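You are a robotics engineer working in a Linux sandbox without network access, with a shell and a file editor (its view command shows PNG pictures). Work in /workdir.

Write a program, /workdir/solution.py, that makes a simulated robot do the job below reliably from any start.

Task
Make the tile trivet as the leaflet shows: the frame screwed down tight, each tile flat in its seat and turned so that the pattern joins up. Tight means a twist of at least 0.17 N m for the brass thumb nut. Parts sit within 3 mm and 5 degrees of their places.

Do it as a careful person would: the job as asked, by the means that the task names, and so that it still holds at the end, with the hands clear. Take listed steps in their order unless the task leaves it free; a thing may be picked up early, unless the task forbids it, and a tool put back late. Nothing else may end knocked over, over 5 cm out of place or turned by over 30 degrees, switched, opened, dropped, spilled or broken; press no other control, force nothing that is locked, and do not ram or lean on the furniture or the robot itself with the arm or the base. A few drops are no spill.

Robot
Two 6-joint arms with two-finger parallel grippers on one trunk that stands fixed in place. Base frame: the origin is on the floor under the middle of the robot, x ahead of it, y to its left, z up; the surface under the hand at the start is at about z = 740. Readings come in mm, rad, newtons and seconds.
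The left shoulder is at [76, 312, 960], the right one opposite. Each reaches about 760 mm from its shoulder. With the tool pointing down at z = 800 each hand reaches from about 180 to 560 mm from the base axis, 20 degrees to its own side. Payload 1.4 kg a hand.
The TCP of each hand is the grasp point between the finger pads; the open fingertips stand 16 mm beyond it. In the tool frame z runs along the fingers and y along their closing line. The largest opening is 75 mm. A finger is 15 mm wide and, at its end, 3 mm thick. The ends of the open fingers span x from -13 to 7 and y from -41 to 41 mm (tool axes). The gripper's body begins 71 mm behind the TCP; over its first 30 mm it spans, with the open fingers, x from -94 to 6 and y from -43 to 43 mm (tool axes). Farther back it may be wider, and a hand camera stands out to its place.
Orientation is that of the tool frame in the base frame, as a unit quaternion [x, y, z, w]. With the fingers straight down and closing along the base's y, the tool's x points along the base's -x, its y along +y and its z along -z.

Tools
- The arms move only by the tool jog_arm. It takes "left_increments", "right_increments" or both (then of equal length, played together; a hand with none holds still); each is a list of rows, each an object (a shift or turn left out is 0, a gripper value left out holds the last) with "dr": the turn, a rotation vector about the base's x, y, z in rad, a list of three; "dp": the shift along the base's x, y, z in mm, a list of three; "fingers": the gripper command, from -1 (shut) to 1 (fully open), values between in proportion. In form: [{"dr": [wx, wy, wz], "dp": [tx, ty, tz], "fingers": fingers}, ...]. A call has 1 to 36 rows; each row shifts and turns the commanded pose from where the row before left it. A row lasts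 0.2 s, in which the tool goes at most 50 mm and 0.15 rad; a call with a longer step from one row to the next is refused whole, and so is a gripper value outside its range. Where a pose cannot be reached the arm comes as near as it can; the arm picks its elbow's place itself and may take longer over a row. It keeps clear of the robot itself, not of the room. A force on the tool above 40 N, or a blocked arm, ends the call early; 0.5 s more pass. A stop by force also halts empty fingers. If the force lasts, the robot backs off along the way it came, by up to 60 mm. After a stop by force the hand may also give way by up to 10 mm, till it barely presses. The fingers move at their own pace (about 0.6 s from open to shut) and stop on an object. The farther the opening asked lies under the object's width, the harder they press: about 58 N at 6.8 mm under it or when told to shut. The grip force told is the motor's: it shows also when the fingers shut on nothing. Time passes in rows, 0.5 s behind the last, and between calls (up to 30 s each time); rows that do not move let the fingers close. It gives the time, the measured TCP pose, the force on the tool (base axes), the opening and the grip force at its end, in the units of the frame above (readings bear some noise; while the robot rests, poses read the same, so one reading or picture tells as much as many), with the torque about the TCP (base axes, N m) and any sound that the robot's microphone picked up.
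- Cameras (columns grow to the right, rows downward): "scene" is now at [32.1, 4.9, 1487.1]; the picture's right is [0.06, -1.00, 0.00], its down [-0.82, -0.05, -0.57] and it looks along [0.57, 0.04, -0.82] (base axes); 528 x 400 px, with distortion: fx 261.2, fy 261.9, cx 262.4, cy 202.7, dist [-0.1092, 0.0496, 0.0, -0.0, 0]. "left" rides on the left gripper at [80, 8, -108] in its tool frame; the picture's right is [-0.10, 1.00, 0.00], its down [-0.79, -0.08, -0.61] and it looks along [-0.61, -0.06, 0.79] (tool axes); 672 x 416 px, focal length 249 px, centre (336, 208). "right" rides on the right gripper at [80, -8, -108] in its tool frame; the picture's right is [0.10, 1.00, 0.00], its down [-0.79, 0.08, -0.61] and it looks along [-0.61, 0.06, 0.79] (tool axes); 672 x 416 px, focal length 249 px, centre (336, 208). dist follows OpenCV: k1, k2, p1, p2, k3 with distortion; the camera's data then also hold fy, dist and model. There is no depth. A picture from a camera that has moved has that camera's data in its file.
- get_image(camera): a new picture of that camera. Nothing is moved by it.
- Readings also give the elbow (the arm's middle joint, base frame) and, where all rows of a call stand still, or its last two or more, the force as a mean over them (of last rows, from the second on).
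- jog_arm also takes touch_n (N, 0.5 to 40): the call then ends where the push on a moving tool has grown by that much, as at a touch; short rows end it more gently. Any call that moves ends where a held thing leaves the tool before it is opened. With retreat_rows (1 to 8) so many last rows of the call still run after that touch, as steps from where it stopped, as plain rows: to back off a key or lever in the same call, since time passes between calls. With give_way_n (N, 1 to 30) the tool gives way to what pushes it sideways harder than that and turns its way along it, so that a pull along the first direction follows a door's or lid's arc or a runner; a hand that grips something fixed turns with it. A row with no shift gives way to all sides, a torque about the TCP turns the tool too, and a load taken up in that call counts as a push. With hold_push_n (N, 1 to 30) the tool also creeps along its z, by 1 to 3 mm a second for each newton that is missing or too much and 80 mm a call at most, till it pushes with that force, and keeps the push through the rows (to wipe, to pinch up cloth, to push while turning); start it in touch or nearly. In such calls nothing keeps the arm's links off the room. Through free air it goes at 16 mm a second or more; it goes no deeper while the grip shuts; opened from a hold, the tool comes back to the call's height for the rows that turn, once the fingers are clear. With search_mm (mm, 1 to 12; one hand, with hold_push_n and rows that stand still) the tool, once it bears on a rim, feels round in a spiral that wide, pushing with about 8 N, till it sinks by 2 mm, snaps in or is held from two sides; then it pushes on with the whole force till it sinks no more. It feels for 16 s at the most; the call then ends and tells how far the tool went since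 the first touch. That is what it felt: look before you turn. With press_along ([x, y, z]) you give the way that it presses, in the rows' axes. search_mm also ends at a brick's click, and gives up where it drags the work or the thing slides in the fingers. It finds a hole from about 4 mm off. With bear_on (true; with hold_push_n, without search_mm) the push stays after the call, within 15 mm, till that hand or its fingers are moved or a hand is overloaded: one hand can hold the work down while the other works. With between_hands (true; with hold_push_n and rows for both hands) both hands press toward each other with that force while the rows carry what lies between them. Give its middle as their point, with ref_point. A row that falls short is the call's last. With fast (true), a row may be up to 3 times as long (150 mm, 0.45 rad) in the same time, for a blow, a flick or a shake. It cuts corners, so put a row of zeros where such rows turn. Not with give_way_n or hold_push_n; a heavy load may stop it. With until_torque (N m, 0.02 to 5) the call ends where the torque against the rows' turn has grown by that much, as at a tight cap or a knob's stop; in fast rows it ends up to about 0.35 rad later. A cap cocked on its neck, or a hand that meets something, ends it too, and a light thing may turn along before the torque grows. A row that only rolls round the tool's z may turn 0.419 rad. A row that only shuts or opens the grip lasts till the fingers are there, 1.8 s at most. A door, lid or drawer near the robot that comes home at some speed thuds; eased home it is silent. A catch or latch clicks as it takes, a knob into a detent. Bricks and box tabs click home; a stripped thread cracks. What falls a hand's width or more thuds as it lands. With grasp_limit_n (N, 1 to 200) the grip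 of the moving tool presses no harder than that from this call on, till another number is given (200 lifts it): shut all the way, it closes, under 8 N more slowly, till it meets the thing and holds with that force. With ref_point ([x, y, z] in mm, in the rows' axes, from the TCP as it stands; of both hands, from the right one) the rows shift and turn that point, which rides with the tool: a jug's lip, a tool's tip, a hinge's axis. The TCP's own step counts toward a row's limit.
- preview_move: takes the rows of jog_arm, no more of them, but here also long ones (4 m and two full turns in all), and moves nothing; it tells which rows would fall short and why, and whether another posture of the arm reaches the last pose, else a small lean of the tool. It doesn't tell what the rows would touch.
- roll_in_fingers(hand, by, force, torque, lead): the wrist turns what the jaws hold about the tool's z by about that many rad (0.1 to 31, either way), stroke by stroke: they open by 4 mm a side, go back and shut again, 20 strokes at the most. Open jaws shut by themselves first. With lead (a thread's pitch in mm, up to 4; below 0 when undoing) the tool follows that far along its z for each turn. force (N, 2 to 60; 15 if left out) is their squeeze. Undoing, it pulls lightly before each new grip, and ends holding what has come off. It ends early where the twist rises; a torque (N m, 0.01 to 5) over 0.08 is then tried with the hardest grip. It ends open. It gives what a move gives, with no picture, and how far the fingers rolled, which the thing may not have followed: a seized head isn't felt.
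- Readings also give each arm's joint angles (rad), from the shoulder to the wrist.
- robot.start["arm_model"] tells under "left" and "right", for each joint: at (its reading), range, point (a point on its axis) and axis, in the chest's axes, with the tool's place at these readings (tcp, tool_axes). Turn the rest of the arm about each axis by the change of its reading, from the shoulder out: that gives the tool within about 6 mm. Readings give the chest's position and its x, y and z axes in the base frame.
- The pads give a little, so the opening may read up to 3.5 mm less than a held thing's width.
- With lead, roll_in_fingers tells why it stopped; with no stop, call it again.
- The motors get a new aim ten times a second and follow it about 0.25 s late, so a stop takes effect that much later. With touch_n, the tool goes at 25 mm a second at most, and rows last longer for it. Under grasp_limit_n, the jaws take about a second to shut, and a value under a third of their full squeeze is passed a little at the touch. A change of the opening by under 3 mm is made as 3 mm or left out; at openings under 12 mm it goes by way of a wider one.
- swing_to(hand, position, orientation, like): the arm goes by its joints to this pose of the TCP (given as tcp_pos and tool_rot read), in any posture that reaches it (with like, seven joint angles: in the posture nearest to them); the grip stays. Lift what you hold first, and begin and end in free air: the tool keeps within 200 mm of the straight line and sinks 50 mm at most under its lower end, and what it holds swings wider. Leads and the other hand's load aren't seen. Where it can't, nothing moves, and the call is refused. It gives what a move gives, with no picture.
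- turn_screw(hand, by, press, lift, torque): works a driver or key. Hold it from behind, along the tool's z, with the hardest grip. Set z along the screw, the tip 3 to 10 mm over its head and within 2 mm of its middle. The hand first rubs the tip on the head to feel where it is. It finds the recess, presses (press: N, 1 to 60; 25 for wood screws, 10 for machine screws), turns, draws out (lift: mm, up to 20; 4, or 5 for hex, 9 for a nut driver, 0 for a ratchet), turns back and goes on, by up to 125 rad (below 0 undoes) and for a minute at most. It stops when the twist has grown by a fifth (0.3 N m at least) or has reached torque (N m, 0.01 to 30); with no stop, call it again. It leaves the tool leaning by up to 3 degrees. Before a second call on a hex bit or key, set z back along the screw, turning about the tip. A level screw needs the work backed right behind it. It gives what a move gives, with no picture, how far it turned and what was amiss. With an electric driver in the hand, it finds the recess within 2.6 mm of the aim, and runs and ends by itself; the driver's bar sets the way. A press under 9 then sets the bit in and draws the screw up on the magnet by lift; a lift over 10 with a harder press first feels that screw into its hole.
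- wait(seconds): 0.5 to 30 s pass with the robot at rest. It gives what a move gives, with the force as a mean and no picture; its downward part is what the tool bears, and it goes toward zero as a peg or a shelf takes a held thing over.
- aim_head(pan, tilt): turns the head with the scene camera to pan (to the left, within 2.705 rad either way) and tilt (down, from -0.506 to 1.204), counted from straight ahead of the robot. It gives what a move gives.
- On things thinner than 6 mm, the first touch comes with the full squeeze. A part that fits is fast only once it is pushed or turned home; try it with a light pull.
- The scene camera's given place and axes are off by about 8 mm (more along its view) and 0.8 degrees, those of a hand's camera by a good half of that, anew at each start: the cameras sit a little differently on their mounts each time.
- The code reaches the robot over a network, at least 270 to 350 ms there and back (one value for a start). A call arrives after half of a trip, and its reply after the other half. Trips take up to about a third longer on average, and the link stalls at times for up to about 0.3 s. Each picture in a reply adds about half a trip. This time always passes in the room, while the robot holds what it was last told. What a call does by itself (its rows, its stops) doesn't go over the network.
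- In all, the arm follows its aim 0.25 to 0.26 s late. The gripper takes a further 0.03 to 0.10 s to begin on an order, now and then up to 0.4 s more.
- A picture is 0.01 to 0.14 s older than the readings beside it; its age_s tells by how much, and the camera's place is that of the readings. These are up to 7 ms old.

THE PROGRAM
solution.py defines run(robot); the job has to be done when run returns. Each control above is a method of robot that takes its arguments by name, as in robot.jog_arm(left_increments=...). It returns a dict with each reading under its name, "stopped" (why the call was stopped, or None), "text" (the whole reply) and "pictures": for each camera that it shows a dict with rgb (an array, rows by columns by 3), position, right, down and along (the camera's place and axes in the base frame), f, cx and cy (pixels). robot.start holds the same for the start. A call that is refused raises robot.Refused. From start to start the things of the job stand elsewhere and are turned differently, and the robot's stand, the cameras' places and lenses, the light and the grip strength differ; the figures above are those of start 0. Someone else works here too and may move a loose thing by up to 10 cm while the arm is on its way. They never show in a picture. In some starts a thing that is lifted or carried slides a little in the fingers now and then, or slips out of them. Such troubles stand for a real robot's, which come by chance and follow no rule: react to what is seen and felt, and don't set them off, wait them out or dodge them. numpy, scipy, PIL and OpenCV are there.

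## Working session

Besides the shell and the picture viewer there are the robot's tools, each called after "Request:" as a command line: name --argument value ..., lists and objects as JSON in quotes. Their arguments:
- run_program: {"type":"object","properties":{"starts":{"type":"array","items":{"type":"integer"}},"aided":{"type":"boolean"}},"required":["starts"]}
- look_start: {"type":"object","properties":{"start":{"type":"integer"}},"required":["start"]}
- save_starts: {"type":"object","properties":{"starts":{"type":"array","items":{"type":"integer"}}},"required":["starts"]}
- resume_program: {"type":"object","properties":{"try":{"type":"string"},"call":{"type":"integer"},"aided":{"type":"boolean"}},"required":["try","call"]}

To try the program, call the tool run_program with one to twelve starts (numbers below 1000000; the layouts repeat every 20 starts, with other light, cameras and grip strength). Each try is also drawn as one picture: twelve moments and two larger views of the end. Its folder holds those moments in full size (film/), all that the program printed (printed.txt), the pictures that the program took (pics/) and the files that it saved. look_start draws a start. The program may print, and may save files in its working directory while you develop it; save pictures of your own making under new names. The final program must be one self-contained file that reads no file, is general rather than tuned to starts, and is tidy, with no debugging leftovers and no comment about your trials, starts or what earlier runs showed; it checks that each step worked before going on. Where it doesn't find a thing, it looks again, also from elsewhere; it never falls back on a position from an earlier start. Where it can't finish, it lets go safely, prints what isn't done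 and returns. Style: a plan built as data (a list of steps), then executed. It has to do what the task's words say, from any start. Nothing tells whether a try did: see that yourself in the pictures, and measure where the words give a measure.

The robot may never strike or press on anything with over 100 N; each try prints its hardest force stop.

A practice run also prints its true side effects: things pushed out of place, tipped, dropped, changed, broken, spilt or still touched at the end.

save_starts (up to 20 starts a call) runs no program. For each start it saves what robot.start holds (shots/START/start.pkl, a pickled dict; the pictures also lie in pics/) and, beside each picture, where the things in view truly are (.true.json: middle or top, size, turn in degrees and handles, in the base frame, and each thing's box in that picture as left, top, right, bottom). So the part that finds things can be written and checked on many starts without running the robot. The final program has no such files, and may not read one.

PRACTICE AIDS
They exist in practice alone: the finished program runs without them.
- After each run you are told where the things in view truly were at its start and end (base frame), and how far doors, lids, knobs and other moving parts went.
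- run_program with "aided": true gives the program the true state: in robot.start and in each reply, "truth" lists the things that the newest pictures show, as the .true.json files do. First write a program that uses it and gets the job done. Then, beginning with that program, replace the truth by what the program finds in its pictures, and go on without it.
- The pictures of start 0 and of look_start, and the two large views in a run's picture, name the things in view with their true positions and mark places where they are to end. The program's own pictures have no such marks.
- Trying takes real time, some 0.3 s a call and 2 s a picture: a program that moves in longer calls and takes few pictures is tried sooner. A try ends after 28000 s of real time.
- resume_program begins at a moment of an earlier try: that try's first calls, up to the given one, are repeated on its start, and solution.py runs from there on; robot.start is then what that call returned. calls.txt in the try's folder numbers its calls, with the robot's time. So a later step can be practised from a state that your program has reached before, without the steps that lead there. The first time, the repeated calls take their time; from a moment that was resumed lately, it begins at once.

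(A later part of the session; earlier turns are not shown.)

```bash
cd /workdir; cat src/i_eyes.py src/j_work.py src/k_run.py
```

```text
# ---------------------------------------------------------------- keeping track of the bench

PARTS_LOW, PARTS_HIGH = np.array([190.0, -700.0]), np.array([790.0, 680.0])  # where loose parts are looked for
MAT_FACES = box(MAT_X, MAT_Y, (TABLE_Z - BOARD_Z, MAT_Z - BOARD_Z), MAT)
LEAST_SCORE = {MIDDLE_TILE: 0.2, EDGE_TILE: 0.2, CORNER_TILE: 0.3, LIGHT_RAIL: 0.3, DARK_RAIL: 0.3, NUT: 0.2}


def overlap(a, b):
    """Whether two parts are too close to both be there, seen from above."""
    def spine(part):
        reach = (part.kind.size[0] - part.kind.size[1]) / 2
        return apply(part.T, np.outer(np.linspace(-reach, reach, 19), [1, 0, 0]))[:, :2]

    nearest = np.linalg.norm(spine(a)[:, None] - spine(b), axis=2).min()
    return nearest < 0.42 * (a.kind.size[1] + b.kind.size[1])


def best_fit(fits, enough=0.75):
    """The first of the fits that is good enough; a later one has to be clearly better to count."""
    best = None
    for found in fits:
        if best is None or found.agree > best.agree + 0.04:
            best = found
        if best.agree >= enough:
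            break
    return best


class Bench:
    """What is known of the base and the parts, and the looking that keeps it up to date."""

    def __init__(self, robot):
        self.robot = robot
        self.hands = [Hand(robot, name) for name in SIDE]
        self.board, self.scene_camera = None, None
        self.parts = []

    def loose(self, kind=None):
        return [part for part in self.parts if not part.seat and kind in (None, part.kind)]

    def obstacles(self, without=None):
        return Obstacles(fixture_boxes(self.board) + [part_box(part) for part in self.parts if part is not without])

    def scene_view(self):
        for hand in self.hands:
            hand.park()
        return make_view(self.robot.get_image(camera="scene")["pictures"]["scene"])

    def find_board(self):
        """Finds the base from above; its known height then corrects the place of the scene camera."""
        view = self.scene_view()
        score, T = spot(view, view.camera, BOARD, BOARD_Z, PARTS_LOW, PARTS_HIGH, 1)[0]
        expected = inv(view.camera) @ T
        found = fit(view, expected, BOARD.faces + MAT_FACES, prior_in(expected, (9, 9, 9), (0.8, 0.8, 3)), COARSE, background=WOOD)
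        log("board", score, T[:3, 3], found.agree, (view.camera @ found.T)[:3, 3])  # DEV
        if score < 0.4:
            raise Trouble("the base is not to be seen")
        seen = view.camera @ found.T
        self.board = pose((*seen[:2, 3], BOARD_Z)) @ turn(z=yaw_of(seen))
        self.scene_camera = self.board @ inv(found.T)
        self.hands[0].parking = self.board[1, 3] + WALL_Y - 110

    def find_parts(self, view=None):
        """Looks over the whole table for all the parts that are not fitted yet."""
        view, before = view or self.scene_view(), self.loose()
        self.parts = [part for part in self.parts if part.seat]
        for kind, least in LEAST_SCORE.items():
            missing = kind.count - sum(part.kind is kind for part in self.parts)
            if not missing:
                continue
            top = MAT_Z + kind.size[2] + 7 * (kind in RAILS)
            for score, T in spot(view, self.scene_camera, kind, top - 2, PARTS_LOW, PARTS_HIGH, 24):
                part = Part(kind, shift(z=2) @ T)
                if score < least or len(self.loose(kind)) == missing:
                    break
                if apply(inv(self.board), T[:3, 3])[0] < MAT_X[1] + 5 and not any(overlap(part, other) for other in self.parts):
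                    part.failures = max([0] + [old.failures for old in before if old.kind is kind and overlap(part, old)])
                    self.parts.append(part)
                    log("  found", kind.name, round(score, 2), T[:2, 3], round(yaw_of(T) / DEG))  # DEV

    def calibrate(self, hand):
        """Shows a hand's camera the base from several sides and learns the arm's errors from that."""
        hand.find_mount()
        mount, toward = hand.mount, bearing(hand.name, self.board[:3, 3])
        for swing, lean, back in ((0, 20, 150), (0, 12, 70), (50, 22, 70), (45, 42, 60), (0, 42, 40), (-45, 42, 60), (-50, 22, 70)):
            azimuth = toward + swing * DEG
            for away in range(back - 60, 200, 20):
                tip = apply(pose(self.board[:3, 3]) @ turn(z=toward), (-away, 0, 50 + back / 2))
                goal = hand_pose(tip + [10 * np.cos(azimuth), 10 * np.sin(azimuth), 0], azimuth, lean * DEG)
                if hand.margin(goal) > 0.12:
                    break
            hand.travel(goal)
            view = hand.look()
            guess = search(view, inv(hand.tool @ mount) @ self.board, BOARD.faces, 64, 4, np.array([-4, 0, 4]) * DEG)
            found = fit(view, guess, BOARD.faces, loose_prior(20, 4), ((4, 5), (2, 6), (2, 4)) + FINE)
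            log("cal", hand.name, swing, lean, round(found.agree, 2), found.count, show(gap(hand.tool @ mount @ found.T, self.board)))  # DEV
            if found.agree > 0.7:
                hand.sightings.append((hand.q, found))
                mount = hand.calibrate(self.board)
        log("calibration", hand.calibration * np.r_[np.full(8, 1000), 1, 1, 1], show(gap(mount, hand.mount)))  # DEV
        if len(hand.sightings) < 4:
            raise Trouble(f"the {hand.name} camera does not show the base clearly")
        hand.mount = mount

    def backdrop(self, view, board, without=None):
        """The base and the parts near it as bodies in a camera's frame, given the base's pose in it."""
        bodies = [(board, BOARD.faces + MAT_FACES)]
        return bodies + [(board @ inv(self.board) @ part.T, part.kind.faces) for part in self.parts if part.seat and part is not without]

    def see_board(self, hand, view, loose=()):
        """The base's pose as this hand sees it now; loose are (pose, faces) pairs that lie in front of it."""
        expected = inv(view.camera) @ self.board
        guess = inv(view.camera) @ hand.board if hand.board is not None else expected
        faces, nuts = list(BOARD.faces), []
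        for part in self.parts:
            if part.seat and part.kind is NUT:
                nuts.append((guess @ inv(self.board) @ part.T, NUT.faces))
            elif part.seat:
                faces += placed(inv(self.board) @ part.T, part.kind.faces)
        found = fit(view, guess, faces, loose_prior(3, 0.5), COARSE, loose, nuts, expected=expected)
        if found.agree < 0.55:
            log("  board again", round(found.agree, 2))  # DEV
            guess = search(view, expected, faces, 24, 2)
            found = fit(view, guess, faces, loose_prior(5, 1), ((4, 4),) + COARSE, loose, nuts, expected=expected)
        trace(hand, view, "board", found)  # DEV
        if found.agree < 0.45:
            raise Trouble("the base is not where it was")
        hand.board = view.camera @ found.T
        return hand.board

    def see_part(self, hand, view, kind, T, mm, degrees, passes=FINE, shifted=False):
        """Fits a part that is expected at T, so exactly along and about its axes; shifted, some way off."""
        guess, others = inv(view.camera) @ T, self.backdrop(view, inv(view.camera) @ (self.board if hand.board is None else hand.board))
        start = guess
        if shifted:
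            spins = (0,) if kind is NUT else np.array([-1, 0, 1]) * (2 if kind in RAILS else 9) * DEG
            start = search(view, guess, kind.faces, 30, 2, spins)
        prior = prior_in(guess, mm, (*degrees[:2], 0.1) if kind is NUT else degrees)
        return fit(view, start, kind.faces, prior, passes, others, background=WOOD, expected=guess)

    def see_held(self, hand, view):
        """Measures how the held part lies in the fingers."""
        kind, T = hand.held.kind, hand.tool @ hand.hold
        found = best_fit(self.see_part(hand, view, kind, T, [mm] * 3, [degrees] * 3, passes, shifted)
                         for mm, degrees, passes, shifted in ((1.5, 2, FINE, False), (4, 6, COARSE, False), (6, 10, COARSE, True)))
        trace(hand, view, "held", found)  # DEV
        if found.agree < 0.45:
            raise Trouble(f"the {kind.name} is not to be seen in the fingers")
        hand.hold = hand.mount @ found.T

    def lying_flat(self, kind, T):
        """The pose of a part at about T if it lies flat on what is under it."""
        x, y, _ = apply(inv(self.board), T[:3, 3])
        level = MAT_Z if MAT_X[0] < x < MAT_X[1] and MAT_Y[0] < y < MAT_Y[1] else TABLE_Z
        if kind in RAILS and abs(x) < 50 and BATTENS_Y[0] < y < BATTENS_Y[1]:
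            level = BATTEN_TOP
        if max(abs(x), abs(y)) < BOARD_HALF:
            level = T[2, 3] - kind.size[2] / 2
        return pose((*T[:2, 3], level + kind.size[2] / 2)) @ turn(z=yaw_of(T))

    def see_lying(self, hand, view, kind, T):
        """Fits a loose part near T: lying flat if that explains the picture, else tilted."""
        flat = self.lying_flat(kind, T)
        level = [(flat, (8, 8, 2.5), (0.7, 0.7, 8), shifted) for shifted in (False, True)]
        tilted = [(start, (8, 8, 4), (8, 8, 8), shifted) for start in (T, flat) for shifted in (False, True)]
        trials = level if kind in RAILS else tilted[:1] + level + tilted[1:] if tilt_of(T) > 3 * DEG else level + tilted[2:]
        return best_fit((self.see_part(hand, view, kind, start, mm, degrees, COARSE, shifted) for start, mm, degrees, shifted in trials), 0.88)

    def inspect(self, hand, part):
        """Looks at a loose part from close by, and round about if it is not there."""
        view, kind = hand.look(), part.kind
        found = self.see_lying(hand, view, kind, part.T)
        if found.agree < 0.62:
            log("  part again", round(found.agree, 2))  # DEV
            middle = part.T[:3, 3]
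            others = [other for other in self.parts if other is not part]
            for score, T in spot(view, view.camera, kind, middle[2] + kind.size[2] / 2, middle[:2] - 170, middle[:2] + 170, 5):
                if score > 0.15 and not any(overlap(Part(kind, T), other) for other in others if other.kind is kind or kind is NUT):
                    found = max(found, self.see_lying(hand, view, kind, T), key=lambda f: f.agree)
        trace(hand, view, "part", found)  # DEV
        if found.agree < 0.55:
            raise Lost(f"the {kind.name} is not where it was")
        part.T = view.camera @ found.T

# ---------------------------------------------------------------- picking up and putting down

HOVER = 45.0


def tip_tolerance(goal, mm, up):
    return tolerance(np.eye(4), (mm, mm, up), (2.5, 2.5, 2))


class Handler(Bench):
    """Carries parts about."""

    def free_spots(self, part, around):
        """Places on the bare table with room for a part and a hand, the nearest to a point first."""
        others = Obstacles([part_box(other) for other in self.parts if other is not part] + fixture_boxes(self.board)[1:])
        spots = np.array([(x, y, TABLE_Z + 6) for x in (330, 290) for y in range(-420, 421, 60)], float)
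        spots = spots[others.distances(spots) > part.kind.size[1] / 2 + 35]
        return sorted(spots[:, :2], key=lambda point: norm(point - around))

    def stops(self, part, spots):
        """The options for setting a part down at these places, turned every way."""
        kind, obstacles = part.kind, self.obstacles(part)
        places = [pose((*point, TABLE_Z + kind.size[2] / 2)) @ turn(z=angle)
                  for point in spots for angle in np.arange(0, kind.period - 1e-6, np.pi / 4)]
        return [options(self.hands, kind, T, obstacles) for T in places]

    def ways_to_take(self, part):
        return options(self.hands, part.kind, part.T, self.obstacles(part))

    def take(self, part, choose):
        """Picks a part up for the move that choose finds for it, choosing anew after a close look."""
        move = choose(part)
        for _ in range(4):
            if move.hand is None:
                raise Trouble(f"no hand can take the {part.kind.name}")
            hand, planned = move.hand, move.start @ move.grip.tool
            log("TAKE", part.kind.name, describe(move))  # DEV
            self.give_room(hand)
            hand.travel(shift(z=HOVER) @ planned, move.grip.opening)
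            self.inspect(hand, part)
            move = choose(part)
            if move.hand is hand and norm(gap(move.start @ move.grip.tool, planned)[:3]) < 30:
                break
        else:
            raise Trouble(f"the {part.kind.name} keeps being somewhere else")
        log("  with", describe(move), show(gap(part.T, np.eye(4))))  # DEV
        grip = move.grip
        tool_in_part = inv(part.T) @ move.start @ grip.tool
        hand.travel(part.T @ shift(z=part.kind.size[2] + 3) @ tool_in_part, grip.opening, over=False)
        for height, mm, up in ((part.kind.size[2] + 1, 2.5, 3), (0, 2, 0.7), (0, 2, 0.7), (0, 2, 0.8), (0, 2.5, 1)):
            before = part.T
            self.inspect(hand, part)
            if norm(gap(part.T, before)[:3]) > 12:
                raise Trouble(f"the {part.kind.name} has been moved")
            goal, weight = part.T @ shift(z=height) @ tool_in_part, tip_tolerance(part.T, mm, up)
            log("  tip off", show(gap(hand.tool @ pose(TIP), goal @ pose(TIP))))  # DEV
            if hand.miss(goal, pose(TIP), weight) < 1:
                if not height:
                    break
                goal = part.T @ tool_in_part
            if norm(gap(goal, hand.tool)[:3]) > 7:
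                hand.reach(goal, step=6)
            else:
                hand.settle(goal, weight, tries=2)
        hand.set_fingers(0, rows=4)
        log("  closed", hand.opening, hand.reply[hand.name + "_finger_force"])  # DEV
        hand.held, hand.hold = part, inv(hand.tool) @ part.T
        hand.hold[1, 3] = inv(grip.tool)[1, 3]
        if hand.opening < min(grip.width, part.kind.size[1]) - 7:
            raise Trouble(f"the fingers missed the {part.kind.name}")
        hand.reach(shift(z=16) @ hand.tool, step=6)
        self.see_held(hand, hand.look())
        log("  hold off", show(gap(hand.hold, inv(grip.tool))), hand.opening)  # DEV
        return move

    def give_room(self, hand):
        for other in self.hands:
            if other is not hand:
                other.park()

    def let_go(self, hand, room):
        """Opens by so much beyond the part and lifts the fingers off it."""
        part = hand.held
        part.T, hand.held = hand.tool @ hand.hold, None
        hand.set_fingers(min(hand.opening + 2 + room, FULL_OPENING), rows=4)
        hand.reach(shift(z=25) @ hand.tool, step=7)

    def set_down(self, hand, place):
        hand.travel(shift(z=6) @ place @ inv(hand.hold))
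        self.see_held(hand, hand.look())
        hand.reach(shift(z=-1) @ place @ inv(hand.hold), step=4)
        self.let_go(hand, 10)


# ---------------------------------------------------------------- fitting parts


def seat_tolerance(kind, place, mm, up):
    if kind in RAILS:
        return tolerance(place, (mm, mm, up), (4, 0.7, mm * 0.5))
    return tolerance(place, (mm, mm, up), (1.8, 1.8, 30 if kind is NUT else mm * 1.3))


def height_over(kind, at):
    """How far the highest bearing point of a part is above its seat, given its pose in the seat's frame."""
    points = [(-STUD, 0, 0), (STUD, 0, 0)] if kind in RAILS else [(0, 0, 0)] if kind is NUT else np.c_[SIGNS, np.zeros(4)] * 25
    return apply(at, points - np.array([0, 0, kind.size[2] / 2]))[:, 2].max() + kind.size[2] / 2


class Fitter(Handler):
    """Brings parts into their seats, watching part and base in the same picture."""

    def sight(self, hand, place):
        """Where the place (in the base's frame) is now, and the held part's pose in the place's frame."""
        view = hand.look()
        self.see_held(hand, view)
        T = self.see_board(hand, view, [(inv(hand.mount) @ hand.hold, hand.held.kind.faces)]) @ place
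        log("  at", show(gap(inv(T) @ hand.tool @ hand.hold, np.eye(4))), "hold", show(gap(hand.hold, np.eye(4))[:3]), hand.q[2].round(2))  # DEV
        return T, inv(T) @ hand.tool @ hand.hold

    def line_up(self, hand, place, gate, mm, above=2.7, up=1.8, tries=14):
        """Nudges the held part onto the arc along which the shoulder alone lowers it through the gate."""
        for left in range(tries, -1, -1):
            T, _ = self.sight(hand, place)
            fall = hand.fall(hand.hold)
            shear = np.eye(6) - np.outer(fall - np.eye(6)[2], np.eye(6)[2])
            goal = moved(T @ gate, fall * above) @ inv(hand.hold)
            weight = seat_tolerance(hand.held.kind, T, mm, up) @ shear
            log("     miss", (weight @ gap(goal @ hand.hold, hand.tool @ hand.hold)).round(1))  # DEV
            if hand.miss(goal, hand.hold, weight) < 1 + 0.06 * (tries - left) or not left:
                return T
            if hand.margin(goal) < -0.03:
                raise Trouble(f"the {hand.held.kind.name} has turned in the fingers")
            if np.abs(hand.joints_for(goal) - hand.q).max() > 0.07:
                hand.reach(goal, step=6)
            else:
                hand.nudge(hand.best_step(goal, hand.hold, weight))

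    def pass_gate(self, hand, place, gate, mm, depth):
        """Lowers the held part so deep through a narrow place; gives its height over the seat."""
        kind = hand.held.kind
        level = height_over(kind, gate)
        for _ in range(5):
            T = self.line_up(hand, place, gate, mm)
            hand.sink(height_over(kind, inv(T) @ hand.tool @ hand.hold) - level + depth)
            for sway in (2, 4, 0):
                T, at = self.sight(hand, place)
                if height_over(kind, at) < level - 2:
                    return T, at
                if not sway or norm(gap(at, gate)[:2]) > 3.5:
                    break
                log("  wiggle")  # DEV
                hand.wiggle(1.5, sway)
            log("  not in")  # DEV
            hand.sink(-7)
        raise Trouble(f"the {kind.name} does not go in")

    def insert(self, hand, seat, place, grip):
        part, kind = hand.held, seat.kind
        tip, _ = min(tipped(kind), key=lambda way: way[1] + reach_cost(hand, self.board @ place @ shift(z=seat.entry) @ way[0] @ inv(hand.hold)))
        slant = tilt_of(tip)
        rest = min(7.0, drop_height(self.obstacles(part), self.board @ place @ inv(hand.hold), grip))
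        log("INSERT", seat.name, "rest", rest, "slant", slant / DEG)  # DEV
        hand.travel(self.board @ place @ shift(z=seat.entry + 9) @ tip @ inv(hand.hold))
        T, at = self.pass_gate(hand, place, shift(z=seat.entry) @ tip, 0.7, 4)
        if slant < 7 * DEG:
            hand.reach(T @ shift(z=rest - 1) @ tip @ inv(hand.hold), step=4)
            self.sight(hand, place)
        self.let_go(hand, 5)
        self.check(hand, part, seat, place)

    def check(self, hand, part, seat, place):
        view = hand.look()
        T = (hand.board @ place)
        board = self.see_board(hand, view, [(inv(view.camera) @ T, part.kind.faces)])
        found = self.see_part(hand, view, part.kind, board @ place, (2, 2, 3), (3, 3, 2))
        trace(hand, view, "seated", found)  # DEV
        at = inv(board @ place) @ view.camera @ found.T
        log("  seated", show(gap(at, np.eye(4))), round(found.agree, 2))  # DEV
        part.T, part.seat = self.board @ place @ shift(*at[:2, 3]) @ turn(z=yaw_of(at)), seat

    def install(self, seat):
        kind = seat.kind
        for _ in range(4):
            there = options(self.hands, kind, self.board @ seat.T, self.obstacles(), seated=True)
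            known_stops = functools.cache(lambda part: self.stops(part, self.free_spots(part, (330, 0))[:3]))

            def choose(part):
                return first_move(self.hands, kind, self.ways_to_take(part), there, lambda: known_stops(part))

            part = min(self.loose(kind), key=lambda part: choose(part).cost + 3 * part.failures)
            move = self.take(part, choose)
            if move.final:
                return self.insert(move.hand, seat, inv(self.board) @ move.end, move.grip)
            self.set_down(move.hand, move.end)

def run(robot):
    pass
```

```bash
cd /workdir; cat src/c_render.py src/d_models.py src/e_spot.py
```

```text
# ---------------------------------------------------------------- drawing models and fitting them to pictures

MAT, WOOD = (150, 155, 165), (170, 145, 115)


@dataclass
class Face:
    points: np.ndarray
    normal: np.ndarray
    colour: np.ndarray
    texture: np.ndarray = None


def hull_faces(points, colour, side_shade=0.55, top=None, texture=None):
    """The faces of the convex body round the points; the upward one may have its own look."""
    points = np.asarray(points, float)
    planes, faces = [], []
    for plane in ConvexHull(points).equations:
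        if any(norm(plane - other) < 1e-4 for other in planes):
            continue
        planes.append(plane)
        n = plane[:3]
        ring = points[np.abs(points @ n + plane[3]) < 1e-4]
        d = ring - ring.mean(0)
        ring = ring[np.argsort(np.arctan2(d @ np.cross(n, d[0]), d @ d[0]))]
        shade = side_shade + (1 - side_shade) * max(n[2], 0)
        is_top = n[2] > 0.999
        look = np.array(top if is_top and top is not None else colour, np.float32) * shade
        faces.append(Face(ring, n, look, texture if is_top else None))
    return faces


def box(xs, ys, zs, colour, **look):
    return hull_faces(list(itertools.product(xs, ys, zs)), colour, **look)


def circle(x, y, z, radius, count=16):
    a = np.arange(count) * 2 * np.pi / count
    return np.c_[x + radius * np.cos(a), y + radius * np.sin(a), np.full(count, z)]


def lathe(x, y, profile, colour, count=16, **look):
    return hull_faces(np.vstack([circle(x, y, z, r, count) for r, z in profile]), colour, **look)


def placed(T, faces):
    """The faces of a model, carried into another frame."""
    return [Face(apply(T, f.points), T[:3, :3] @ f.normal, f.colour,
                 None if f.texture is None else (f.texture[0], T @ f.texture[1])) for f in faces]


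@dataclass
class View:
    """A picture without lens distortion; camera is where the readings put it."""
    rgb: np.ndarray
    K: np.ndarray
    camera: np.ndarray
    clear: np.ndarray

    def project(self, points):
        p = np.asarray(points) @ self.K.T
        return p[..., :2] / np.maximum(p[..., 2:], 1e-3)

    def rays(self, pixels):
        pixels = np.asarray(pixels, float)
        return np.concatenate([pixels, np.ones(pixels.shape[:-1] + (1,))], -1) @ np.linalg.inv(self.K).T

    def crop(self, left, top, right, bottom, scale=1):
        """A part of the picture, made smaller by a whole factor."""
        h, w = self.clear.shape
        left, top = int(np.clip(left, 0, w - 8 * scale)), int(np.clip(top, 0, h - 8 * scale))
        cols = max(8, (int(min(right, w)) - left) // scale)
        rows = max(8, (int(min(bottom, h)) - top) // scale)
        part = np.s_[top:top + rows * scale, left:left + cols * scale]
        K = rescaled(self.K - [[0, 0, left], [0, 0, top], [0, 0, 0]], 1 / scale)
        rgb = cv2.resize(self.rgb[part], (cols, rows), interpolation=cv2.INTER_AREA)
        clear = cv2.resize(self.clear[part].astype(np.float32), (cols, rows), interpolation=cv2.INTER_AREA)
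        return View(rgb, K, self.camera, clear > 0.99)


def rescaled(K, factor):
    return np.array([[factor, 0, (factor - 1) / 2], [0, factor, (factor - 1) / 2], [0, 0, 1]]) @ K


def make_view(picture):
    K = np.array([[picture["f"], 0, picture["cx"]], [0, picture.get("fy", picture["f"]), picture["cy"]], [0, 0, 1]])
    rgb = np.asarray(picture["rgb"], np.float32)
    if picture.get("dist") is not None:
        rgb = cv2.undistort(rgb, K, np.asarray(picture["dist"], float))
    axes = np.column_stack([picture["right"], picture["down"], picture["along"]])
    camera = pose(picture["position"], Rotation.from_matrix(axes).as_matrix())
    return View(rgb, K, camera, np.ones(rgb.shape[:2], bool))


def clip_near(points, near=12.0):
    if points[:, 2].min() >= near:
        return points
    kept = []
    for a, b in zip(points, np.roll(points, -1, 0)):
        if a[2] >= near:
            kept.append(a)
        if (a[2] >= near) != (b[2] >= near):
            kept.append(a + (b - a) * (near - a[2]) / (b[2] - a[2]))
    return np.array(kept).reshape(-1, 3)


def render(view, bodies, fine, background):
    """Draws (pose in the camera's frame, faces) pairs.

    Gives the picture, and at fine times its size the inverse depth and the index of the body.
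    """
    h, w = view.clear.shape
    K = rescaled(view.K, fine)
    K_inv = np.linalg.inv(K)
    size = np.array([w * fine, h * fine])
    nearness = np.zeros(size[::-1], np.float32)
    label = np.zeros(size[::-1], np.int16)
    colours, owners, textured = [np.float32(background)], [-1], []
    for index, (T, faces) in enumerate(bodies):
        R, t = T[:3, :3], T[:3, 3]
        eye = -R.T @ t
        for face in faces:
            offset = face.normal @ (face.points[0] - eye)
            if offset > -0.05:
                continue
            points = clip_near(face.points @ R.T + t)
            if len(points) < 3:
                continue
            pixels = points @ K[:2].T / points[:, 2:]
            low = np.maximum(np.floor(pixels.min(0)), 0).astype(int)
            high = np.minimum(np.ceil(pixels.max(0)) + 1, size).astype(int)
            if (high <= low).any():
                continue
            part = np.s_[low[1]:high[1], low[0]:high[0]]
            u = np.arange(low[0], high[0], dtype=np.float32)
            v = np.arange(low[1], high[1], dtype=np.float32)[:, None]
            inside = convex_mask(pixels, u, v)
            a, b, c = np.float32(R @ face.normal @ K_inv / offset)
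            near = a * u + (b * v + c)
            inside &= near > nearness[part]
            np.copyto(nearness[part], near, where=inside)
            np.copyto(label[part], len(colours), where=inside)
            if face.texture is not None:
                textured.append((len(colours), part, low, face.texture[0], T @ face.texture[1]))
            colours.append(face.colour)
            owners.append(index)
    image = np.take(np.array(colours).clip(0, 255).astype(np.uint8), label, axis=0)
    for number, part, low, bitmap, T in textured:
        H = (K - [[0, 0, low[0]], [0, 0, low[1]], [0, 0, 0]]) @ T[:3, [0, 1, 3]]
        inside = label[part] == number
        drawn = cv2.warpPerspective(bitmap, H, inside.shape[::-1], borderMode=cv2.BORDER_REPLICATE)
        np.copyto(image[part], drawn, where=inside[..., None])
    image = cv2.resize(image, (w, h), interpolation=cv2.INTER_AREA).astype(np.float32)
    return image, nearness, np.take(np.array(owners, np.int8), label)


def convex_mask(corners, u, v):
    """Which pixels of the grid (u across, v down) lie in the convex polygon."""
    step = np.concatenate([corners[1:], corners[:1]]) - corners
    dv = np.where(np.abs(step[:, 1]) < 1e-9, 1e-9, step[:, 1])
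    t = (v - corners[:, 1]) / dv
    crossing = corners[:, 0] + t * step[:, 0]
    hit = (t >= 0) & (t <= 1)
    first = np.where(hit, crossing, np.inf).min(1, keepdims=True).astype(np.float32)
    last = np.where(hit, crossing, -np.inf).max(1, keepdims=True).astype(np.float32)
    return (u >= first) & (u <= last)


OPPONENT = np.float32([[0.33, 0.33, 0.33], [0.6, 0, -0.6], [-0.4, 0.8, -0.4]])


def opponent(rgb, blur):
    return cv2.GaussianBlur(cv2.transform(rgb, OPPONENT), (0, 0), blur)


def profiles(image, centres, normals, reach):
    """Slope of the colour along each normal, in steps of half a pixel."""
    steps = np.arange(-2 * reach - 1, 2 * reach + 2) * 0.5
    grid = (centres[:, None] + steps[:, None] * normals[:, None]).astype(np.float32)
    values = cv2.remap(image, grid, None, cv2.INTER_CUBIC, borderMode=cv2.BORDER_REPLICATE)
    return values[:, 2:] - values[:, :-2]


def edge_samples(drawn, spacing):
    """Points on the edges of a drawn picture, with the edges' normals."""
    gx = cv2.Sobel(drawn, cv2.CV_32F, 1, 0, scale=0.125)
    gy = cv2.Sobel(drawn, cv2.CV_32F, 0, 1, scale=0.125)
    ones = np.ones((1, 3), np.float32)
    xx, xy, yy = (cv2.transform(m, ones) for m in (gx * gx, gx * gy, gy * gy))
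    energy = xx + yy
    h, w = (np.array(energy.shape) // spacing) * spacing
    cells = energy[:h, :w].reshape(h // spacing, spacing, w // spacing, spacing).swapaxes(1, 2)
    cells = cells.reshape(h // spacing, w // spacing, -1)
    row, col = np.nonzero(cells.max(2) > 16)
    best = cells[row, col].argmax(1)
    v, u = row * spacing + best // spacing, col * spacing + best % spacing
    crest = energy[v, u] > 0.6 * cv2.dilate(energy, np.ones((3, 3)))[v, u]
    xx, xy, yy = (cv2.GaussianBlur(m, (0, 0), 1.2)[v, u] for m in (xx, xy, yy))
    straight = np.hypot(xx - yy, 2 * xy) > 0.6 * (xx + yy)
    angle = 0.5 * np.arctan2(2 * xy, xx - yy)
    keep = crest & straight
    return np.c_[u, v][keep].astype(float), np.c_[np.cos(angle), np.sin(angle)][keep]


def look_up(image, pixels):
    h, w = image.shape[:2]
    index = np.rint(pixels).astype(int)
    return image[np.clip(index[..., 1], 0, h - 1), np.clip(index[..., 0], 0, w - 1)]


def match_profiles(drawn, seen, centres, normals, outline, reach, half=3):
    """For each edge point the three best shifts along its normal, and how well they match.

    On the outline, where the ground's colour isn't known, a step to any colour counts nearly as much.
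    """
    window = np.exp(-0.5 * (np.arange(-2 * half, 2 * half + 1) * 0.5 / (0.6 * half)) ** 2).astype(np.float32)
    model = profiles(drawn, centres, normals, half)
    real = profiles(seen, centres, normals, half + reach)
    weighted = model * window[:, None]
    slides = sliding_window_view(real, len(window), axis=1)
    dot = np.einsum("nkcs,nsc->nk", slides, weighted)
    shape = np.einsum("nsc,nc->ns", weighted, model[:, 2 * half]) / (np.linalg.norm(model[:, 2 * half], axis=1)[:, None] + 1e-6)
    dot = np.maximum(dot, 0.87 * outline[:, None] * np.linalg.norm(np.einsum("nkcs,ns->nkc", slides, shape), axis=2))
    power = sliding_window_view((real ** 2).sum(2), len(window), axis=1) @ window
    own = (model * weighted).sum((1, 2))[:, None]
    score = dot / np.sqrt(own * (power + 0.02 * own + 8))
    before, at, after = score[:, :-2], score[:, 1:-1], score[:, 2:]
    peaks = np.where((at >= before) & (at > after), at, 0)
    order = np.argsort(-peaks, axis=1)[:, :3]
    before, at, after, peaks = (np.take_along_axis(m, order, 1) for m in (before, at, after, peaks))
    between = 0.5 * (before - after) / np.minimum(before - 2 * at + after, -1e-6)
    return (order + 1 + np.clip(between, -0.5, 0.5)) * 0.5 - reach, np.maximum(peaks, 0)


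@dataclass
class Edges:
    """Edge points of a model (camera frame) and where the picture shows such edges."""
    pixels: np.ndarray
    normals: np.ndarray
    points: np.ndarray
    shifts: np.ndarray
    scores: np.ndarray


def find_edges(view, T, faces, others, reach, fine, background, spacing=3):
    drawn, nearness, owner = render(view, [(T, faces)] + list(others), fine, background)
    drawn = opponent(drawn, 0.9)
    pixels, normals = edge_samples(drawn, spacing)
    sides = (pixels[:, None] + np.array([-1.5, 0, 1.5])[:, None] * normals[:, None] + 0.5) * fine - 0.5
    near = look_up(nearness, sides)
    front = near.argmax(1)[:, None]
    owners = look_up(owner, sides)
    mine = np.take_along_axis(owners, front, 1)[:, 0] == 0
    clear = cv2.erode(view.clear.astype(np.uint8), np.ones((5, 5)), borderValue=0)
    keep = mine & (look_up(clear, pixels) > 0)
    if keep.sum() < 8:
        return None
    pixels, normals = pixels[keep], normals[keep]
    points = view.rays(pixels) / near.max(1)[keep, None]
    shifts, scores = match_profiles(drawn, opponent(view.rgb, 0.6), pixels, normals, owners[keep].any(1), reach)
    scores = scores * (look_up(clear, pixels[:, None] + shifts[..., None] * normals[:, None]) > 0)
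    return Edges(pixels, normals, points, shifts, scores)


def edge_jacobian(view, points, normals, origin):
    """Pixels along each normal for a shift of the body and a turn about its origin."""
    z = points[:, 2:]
    g = normals * [view.K[0, 0], view.K[1, 1]]
    g = np.c_[g, -(g * points[:, :2] / z).sum(1)] / z
    return np.c_[g, np.cross(points - origin, g)]


@dataclass
class Fit:
    """A pose in the camera's frame, its covariance, and the share of edge points that agree."""
    T: np.ndarray
    cov: np.ndarray
    agree: float = 0.0
    count: int = 0
    points: np.ndarray = None
    hits: np.ndarray = None

    def spread(self, point=(0, 0, 0)):
        """Standard deviation (mm) of a point of the body, in its worst direction."""
        J = np.c_[np.eye(3), np.cross(self.T[:3, :3] @ np.asarray(point, float), np.eye(3))]
        return float(np.sqrt(np.linalg.eigvalsh(J @ self.cov @ J.T)[-1]))


def solve_edges(view, edges, T, expected, prior, reach):
    """The pose that agrees with most matched edges; prior is the information about expected."""
    local = apply(inv(T), edges.points)
    quality = edges.scores ** 4
    trust = min(1.0, (30 / len(local)) ** 0.5) / 0.45 ** 2
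    for width in np.geomspace(max(reach * 0.6, 0.8), 0.6, 10):
        points = apply(T, local)
        slid = ((view.project(points) - edges.pixels) * edges.normals).sum(1)
        error = edges.shifts - slid[:, None]
        weight = quality * np.exp(-0.5 * (error / width) ** 2)
        weight /= weight.sum(1, keepdims=True) + 0.15
        J = edge_jacobian(view, points, edges.normals, T[:3, 3])
        scale = trust * (0.6 / width) ** 2
        information = scale * (J.T * weight.sum(1)) @ J + prior
        pull = scale * J.T @ (weight * error).sum(1) + prior @ gap(expected, T)
        T = moved(T, np.linalg.solve(information, pull))
    hits = ((np.abs(error) < 1.0) & (edges.scores > 0.6)).any(1)
    return Fit(T, np.linalg.inv(information), float(hits.mean()), len(hits), local, hits)


def extent(view, T, faces, margin):
    points = apply(T, np.vstack([f.points for f in faces]))
    if points[:, 2].min() < 12:
        return 0, 0, view.clear.shape[1], view.clear.shape[0]
    pixels = view.project(points)
    return (*(pixels.min(0) - margin), *(pixels.max(0) + margin))


def loose_prior(mm, degrees):
    return np.diag(1 / np.r_[np.full(3, mm), np.full(3, degrees * DEG)] ** 2)


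def fit(view, T, faces, prior, passes, others=(), fixed_to_it=(), background=MAT, expected=None):
    """Moves a model (pose T in the camera's frame) till its edges lie on the picture's.

    Each pass gives the factor by which the picture is made smaller and the reach in its pixels.
    """
    expected = T if expected is None else expected
    result = Fit(T, np.linalg.inv(prior))
    for number, (scale, reach) in enumerate(passes):
        part = view.crop(*extent(view, result.T, faces, (reach + 6) * scale), scale)
        fine = 3 if number == len(passes) - 1 else 2
        spacing = 3 if part.clear.size > 6000 else 2
        carried = result.T @ inv(T)
        around = list(others) + [(carried @ place, shape) for place, shape in fixed_to_it]
        edges = find_edges(part, result.T, faces, around, reach, fine, background, spacing)
        if edges is None:
            return Fit(T, np.linalg.inv(prior))
        result = solve_edges(part, edges, result.T, expected, prior, reach)
    return result


def features(rgb, clear):
    """Colour edges of like strength whatever the light."""
    image = opponent(np.log(rgb + 25), 0.8) * np.float32([0.6, 1, 1])
    g = np.dstack([cv2.Sobel(image, cv2.CV_32F, 1, 0, scale=0.125), cv2.Sobel(image, cv2.CV_32F, 0, 1, scale=0.125)])
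    g /= np.sqrt((g ** 2).sum(2, keepdims=True) + 0.03 ** 2)
    return g * cv2.erode(clear.astype(np.uint8), np.ones((3, 3)))[..., None]


def correlate(image, template):
    return sum(cv2.matchTemplate(np.ascontiguousarray(image[..., c:c + 3]), np.ascontiguousarray(template[..., c:c + 3]),
                                 cv2.TM_CCORR) for c in (0, 3))


def search(view, T, faces, reach, scale, spins=(0,), background=MAT):
    """Swings a model about the camera to where, within reach pixels, it looks most like the picture."""
    part = view.crop(*extent(view, T, faces, reach + 4 * scale), scale)
    pad = reach // scale
    seen = np.pad(features(part.rgb, part.clear), ((pad, pad), (pad, pad), (0, 0)))
    best = (-1, T)
    for spin in spins:
        trial = T @ turn(z=spin)
        drawn, _, owner = render(part, [(trial, faces)], 2, background)
        if owner.max() < 0:
            continue
        template = features(drawn, np.ones_like(part.clear))
        score = correlate(seen, template) / ((template ** 2).sum() + 1e-6)
        v, u = np.unravel_index(score.argmax(), score.shape)
        if score[v, u] > best[0]:
            centre = np.argwhere(owner == 0).mean(0)[::-1] / 2
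            a, b = (r / norm(r) for r in part.rays([centre, centre + [u - pad, v - pad]]))
            best = (score[v, u], turn(*np.cross(a, b)) @ trial)
    return best[1]


# ---------------------------------------------------------------- what the things look like (mm)

PLYWOOD, RIB, STEEL = (222, 200, 150), (200, 195, 190), (185, 185, 195)
PINE, WALNUT, BRASS, RUBBER = (215, 170, 110), (118, 74, 64), (165, 120, 25), (35, 32, 32)
WHITE, YELLOW, BLUE = (230, 230, 228), (225, 185, 35), (45, 70, 160)
GREEN, RED, CLAY = (65, 135, 80), (185, 65, 45), (135, 65, 40)

TABLE_Z, MAT_Z, BOARD_Z = 740.0, 748.0, 757.0
BOARD_HALF, PITCH, RIB_HEIGHT = 103.0, 53.2, 2.8
STUD, STUD_HEIGHT = 91.0, 21.0
MAT_X, MAT_Y = (-121, 200), (-444, 444)  # from the base's middle, as are the two battens of the rack
BATTENS_X, BATTENS_Y, BATTEN_TOP = ((-55, -45), (45, 55)), (-354, -150), 755.0
WALL_Y = 585.0  # the wall at the table's left end, less some room
SIGNS = list(itertools.product((-1, 1), repeat=2))


def board_faces():
    """The base in its jig, with the origin in the middle of its top."""
    half, low = BOARD_HALF, MAT_Z - BOARD_Z
    faces = box((-half, half), (-half, half), (low, 0), PLYWOOD, side_shade=0.5)
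    for s in (-1, 1):
        across, along = (s * PITCH / 2 - 0.9, s * PITCH / 2 + 0.9), (-71.5, 71.5)
        faces += box(across, along, (0, RIB_HEIGHT), RIB, side_shade=0.4)
        faces += box(along, across, (0, RIB_HEIGHT), RIB, side_shade=0.4)
        faces += box((-14, 14), (s * half, s * (half + 9.5)), (low, low + 6), PINE)
    for a, b in SIGNS:
        faces += lathe(a * STUD, b * STUD, [(2.9, 0), (2.9, STUD_HEIGHT - 1.5), (2.1, STUD_HEIGHT)], STEEL, 12, side_shade=0.8)
        faces += box((a * half, a * (half + 9.5)), (b * 46, b * 74), (low, low + 6), PINE)
    return faces


def rail_faces(colour, lap):
    faces = box((-78.35, 78.35), (-12, 12), (-5.1, 5.3), colour)
    for s in (-1, 1):
        faces += box((s * 78.35, s * BOARD_HALF), (-12, 12), lap, colour)
        faces.append(Face(circle(s * STUD, 0, lap[1] + 0.05, 3.6), np.array([0, 0, 1.0]), np.float32(colour) * 0.3))
    return faces


def nut_faces():
    head = lathe(0, 0, [(12, -4), (12, 7), (11, 8)], BRASS, 24, side_shade=0.65)
    return head + lathe(0, 0, [(10, -8), (10, -4)], BRASS, side_shade=0.3)


def tile_glaze(name, per_mm=8):
    """A tile's pattern as a bitmap, and where that lies. Outward is +x, for a corner tile +x +y."""
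    image = np.zeros((52 * per_mm, 52 * per_mm, 3), np.uint8)

    def fill(outline, colour, drawn_round):
        points = [np.int32(np.rint(((outline[:, :2] + 26) * per_mm - 0.5) * 16))]
        cv2.fillPoly(image, points, colour, cv2.LINE_AA, 4)
        if drawn_round:
            cv2.polylines(image, points, True, (90, 80, 60), 1, cv2.LINE_AA, 4)

    def disc(centre, radius, colour, drawn_round=False):
        fill(circle(*centre, 0, radius, 180), colour, drawn_round)

    def leaf(centre, angle, first, last, width, colour):
        t = np.linspace(0, 1, 40)
        half = np.c_[first + (last - first) * t, width * np.sin(np.pi * t), 0 * t]
        fill(apply(shift(*centre) @ turn(z=angle), np.r_[half, half[::-1] * [1, -1, 1]]), colour, True)

    if name == "middle tile":
        image[:] = WHITE
        disc((0, 0), 24.6, GREEN)
        for quarter in np.arange(4) * np.pi / 2:
            leaf((0, 0), quarter, 3.5, 22.1, 4.2, WHITE)
            leaf((0, 0), quarter + np.pi / 4, 5, 17.7, 2.55, WHITE)
        disc((0, 0), 4.5, YELLOW)
    else:
        hub = (-52, -52 if name == "corner tile" else 0)
        image[:] = BLUE
        for radius, colour in ((74.9, WHITE), (71.3, YELLOW), (32.7, WHITE)):
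            disc(hub, radius, colour, radius < 74)
        if name == "edge tile":
            leaf((0, 0), 0, -18.8, 17.1, 8.2, WHITE)
            disc((8.5, 0), 3.9, RED)
        else:
            leaf(hub, np.pi / 4, 36.7, 73.1, 12, BLUE)
            leaf(hub, np.pi / 4, 78.2, 107.2, 5.8, WHITE)
    return image, shift(0.5 / per_mm - 26, 0.5 / per_mm - 26, 6) @ np.diag([1 / per_mm, 1 / per_mm, 1, 1])


def tile_faces(name):
    cut = 1.5 if name == "middle tile" else 0
    corners = {(a * x, b * y, z) for a, b in SIGNS for x, y in ((25, 25 - cut), (25 - cut, 25)) for z in (-6, 6)}
    return hull_faces(sorted(corners), CLAY, texture=tile_glaze(name))


def finger_points(opening):
    """For each finger the corners of its lower and of its upper half, in the tool's frame."""
    sections = [(16, -5, 0, 1.92, 1.92), (-12.9, -31.5, 0.73, 3, 7.36), (-57, -69.4, 2.85, 10, 25.76)]
    rings = [np.array([[far, inner, z], [far, thin, z], [6, thick, z], [6, inner, z]]) for z, far, inner, thin, thick in sections]
    return [(np.r_[a, b] + [0, opening / 2, 0]) * [1, s, 1] for s in (-1, 1) for a, b in zip(rings, rings[1:])]


def finger_faces(opening):
    return [face for points in finger_points(opening) for face in hull_faces(points, RUBBER, side_shade=1)]


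@dataclass(eq=False)
class Kind:
    """A kind of part, with the origin in its middle; it looks the same when turned by period."""
    name: str
    size: tuple
    period: float
    faces: list
    count: int


LIGHT_RAIL = Kind("light rail", (206, 24, 11), np.pi, rail_faces(PINE, (-5.1, 0)), 2)
DARK_RAIL = Kind("dark rail", (206, 24, 11), np.pi, rail_faces(WALNUT, (0.1, 5.3)), 2)
NUT = Kind("thumb nut", (24, 24, 16), 15 * DEG, nut_faces(), 4)
MIDDLE_TILE = Kind("middle tile", (50, 50, 12), np.pi / 2, tile_faces("middle tile"), 1)
EDGE_TILE = Kind("edge tile", (50, 50, 12), 2 * np.pi, tile_faces("edge tile"), 4)
CORNER_TILE = Kind("corner tile", (50, 50, 12), 2 * np.pi, tile_faces("corner tile"), 4)
RAILS, TILES = (LIGHT_RAIL, DARK_RAIL), (MIDDLE_TILE, EDGE_TILE, CORNER_TILE)
BOARD = Kind("base", (206, 206, 0), 0, board_faces(), 1)

# ---------------------------------------------------------------- finding things anywhere in a picture

SURROUND = (160, 150, 140)  # between the mat's grey and the table's wood


def tones(rgb, blur):
    return opponent(np.log(rgb + 25), blur) * np.float32([0.7, 1, 1.5])


def from_above(view, camera, z, low, high, step):
    """The picture laid out on the level z: x runs down the rows, y along the columns."""
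    x, y = (np.arange(a, b, step) for a, b in zip(low, high))
    points = apply(inv(camera), np.stack(np.broadcast_arrays(x[:, None], y, z), -1))
    pixels = view.project(points).astype(np.float32)
    clear = cv2.remap(view.clear.astype(np.uint8), pixels, None, cv2.INTER_NEAREST) * (points[..., 2] > 20)
    return cv2.remap(view.rgb, pixels, None, cv2.INTER_LINEAR), clear > 0


@functools.cache
def templates(kind, step, border=6.0):
    """A thing from straight above at many turns: turn, tones, its own mask and that with a border."""
    reach = int((np.hypot(*kind.size[:2]) / 2 + 2 * border) / step)
    height, size = 5000.0, 2 * reach + 1
    K = np.array([[height / step, 0, reach], [0, height / step, reach], [0, 0, 1]])
    camera = pose((0, 0, height), [[0, 1, 0], [1, 0, 0], [0, 0, -1]])
    view = View(None, K, camera, np.ones((size, size), bool))
    angles = np.arange(0, kind.period - 1e-6, (4 if kind in RAILS else 15) * DEG)
    made = []
    for angle in np.arange(-20, 21, 4) * DEG if kind is BOARD else angles:
        drawn, _, owner = render(view, [(inv(camera) @ turn(z=angle), kind.faces)], 3, SURROUND)
        outside = cv2.distanceTransform((owner[1::3, 1::3] < 0).astype(np.uint8), cv2.DIST_L2, 3) * step
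        made.append((angle, tones(drawn, 1.1), np.float32(outside == 0), np.float32(outside <= border)))
    return made


def spot(view, camera, kind, z, low, high, count):
    """The likeliest places of a thing whose top is near the level z, as (score, pose) pairs."""
    step = 4.0 if kind is BOARD else 3.0 if kind in RAILS else 2.0
    rgb, clear = from_above(view, camera, z, low, high, step)
    seen = tones(rgb, 0.7)
    channels = cv2.split(seen)
    squares, hidden = (seen ** 2).sum(2), 1 - clear.astype(np.float32)
    best, best_angle = np.zeros((2,) + clear.shape, np.float32)

    def total(image, kernel):
        return cv2.filter2D(image, -1, kernel, borderType=cv2.BORDER_REPLICATE)

    for angle, model, body, mask in templates(kind, step):
        area = mask.sum()
        pattern = (model - (model * mask[..., None]).sum((0, 1)) / area) * mask[..., None]
        own = (pattern ** 2).sum()
        dot = sum(total(a, b) for a, b in zip(channels, cv2.split(pattern)))
        power = total(squares, mask) - (total(seen, mask) ** 2).sum(2) / area
        hue = (total(seen, body) - (model * body[..., None]).sum((0, 1)) * np.float32([1, 0.88, 0.7])) / body.sum()
        score = dot / np.sqrt(own * (np.maximum(power, 0) + 0.15 * own))
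        score *= np.exp(-((hue / np.float32([0.8, 0.4, 0.4])) ** 2).sum(2)) * (1 - total(hidden, mask) / area)
        best_angle[score > best] = angle
        best = np.maximum(best, score)
    found = []
    for _ in range(count):
        row, col = np.unravel_index(best.argmax(), best.shape)
        T = shift(low[0] + row * step, low[1] + col * step, z - kind.size[2] / 2) @ turn(z=best_angle[row, col])
        found.append((float(best[row, col]), T))
        cv2.circle(best, (int(col), int(row)), int(0.9 * kind.size[1] / step), 0.0, -1)
    return found
```

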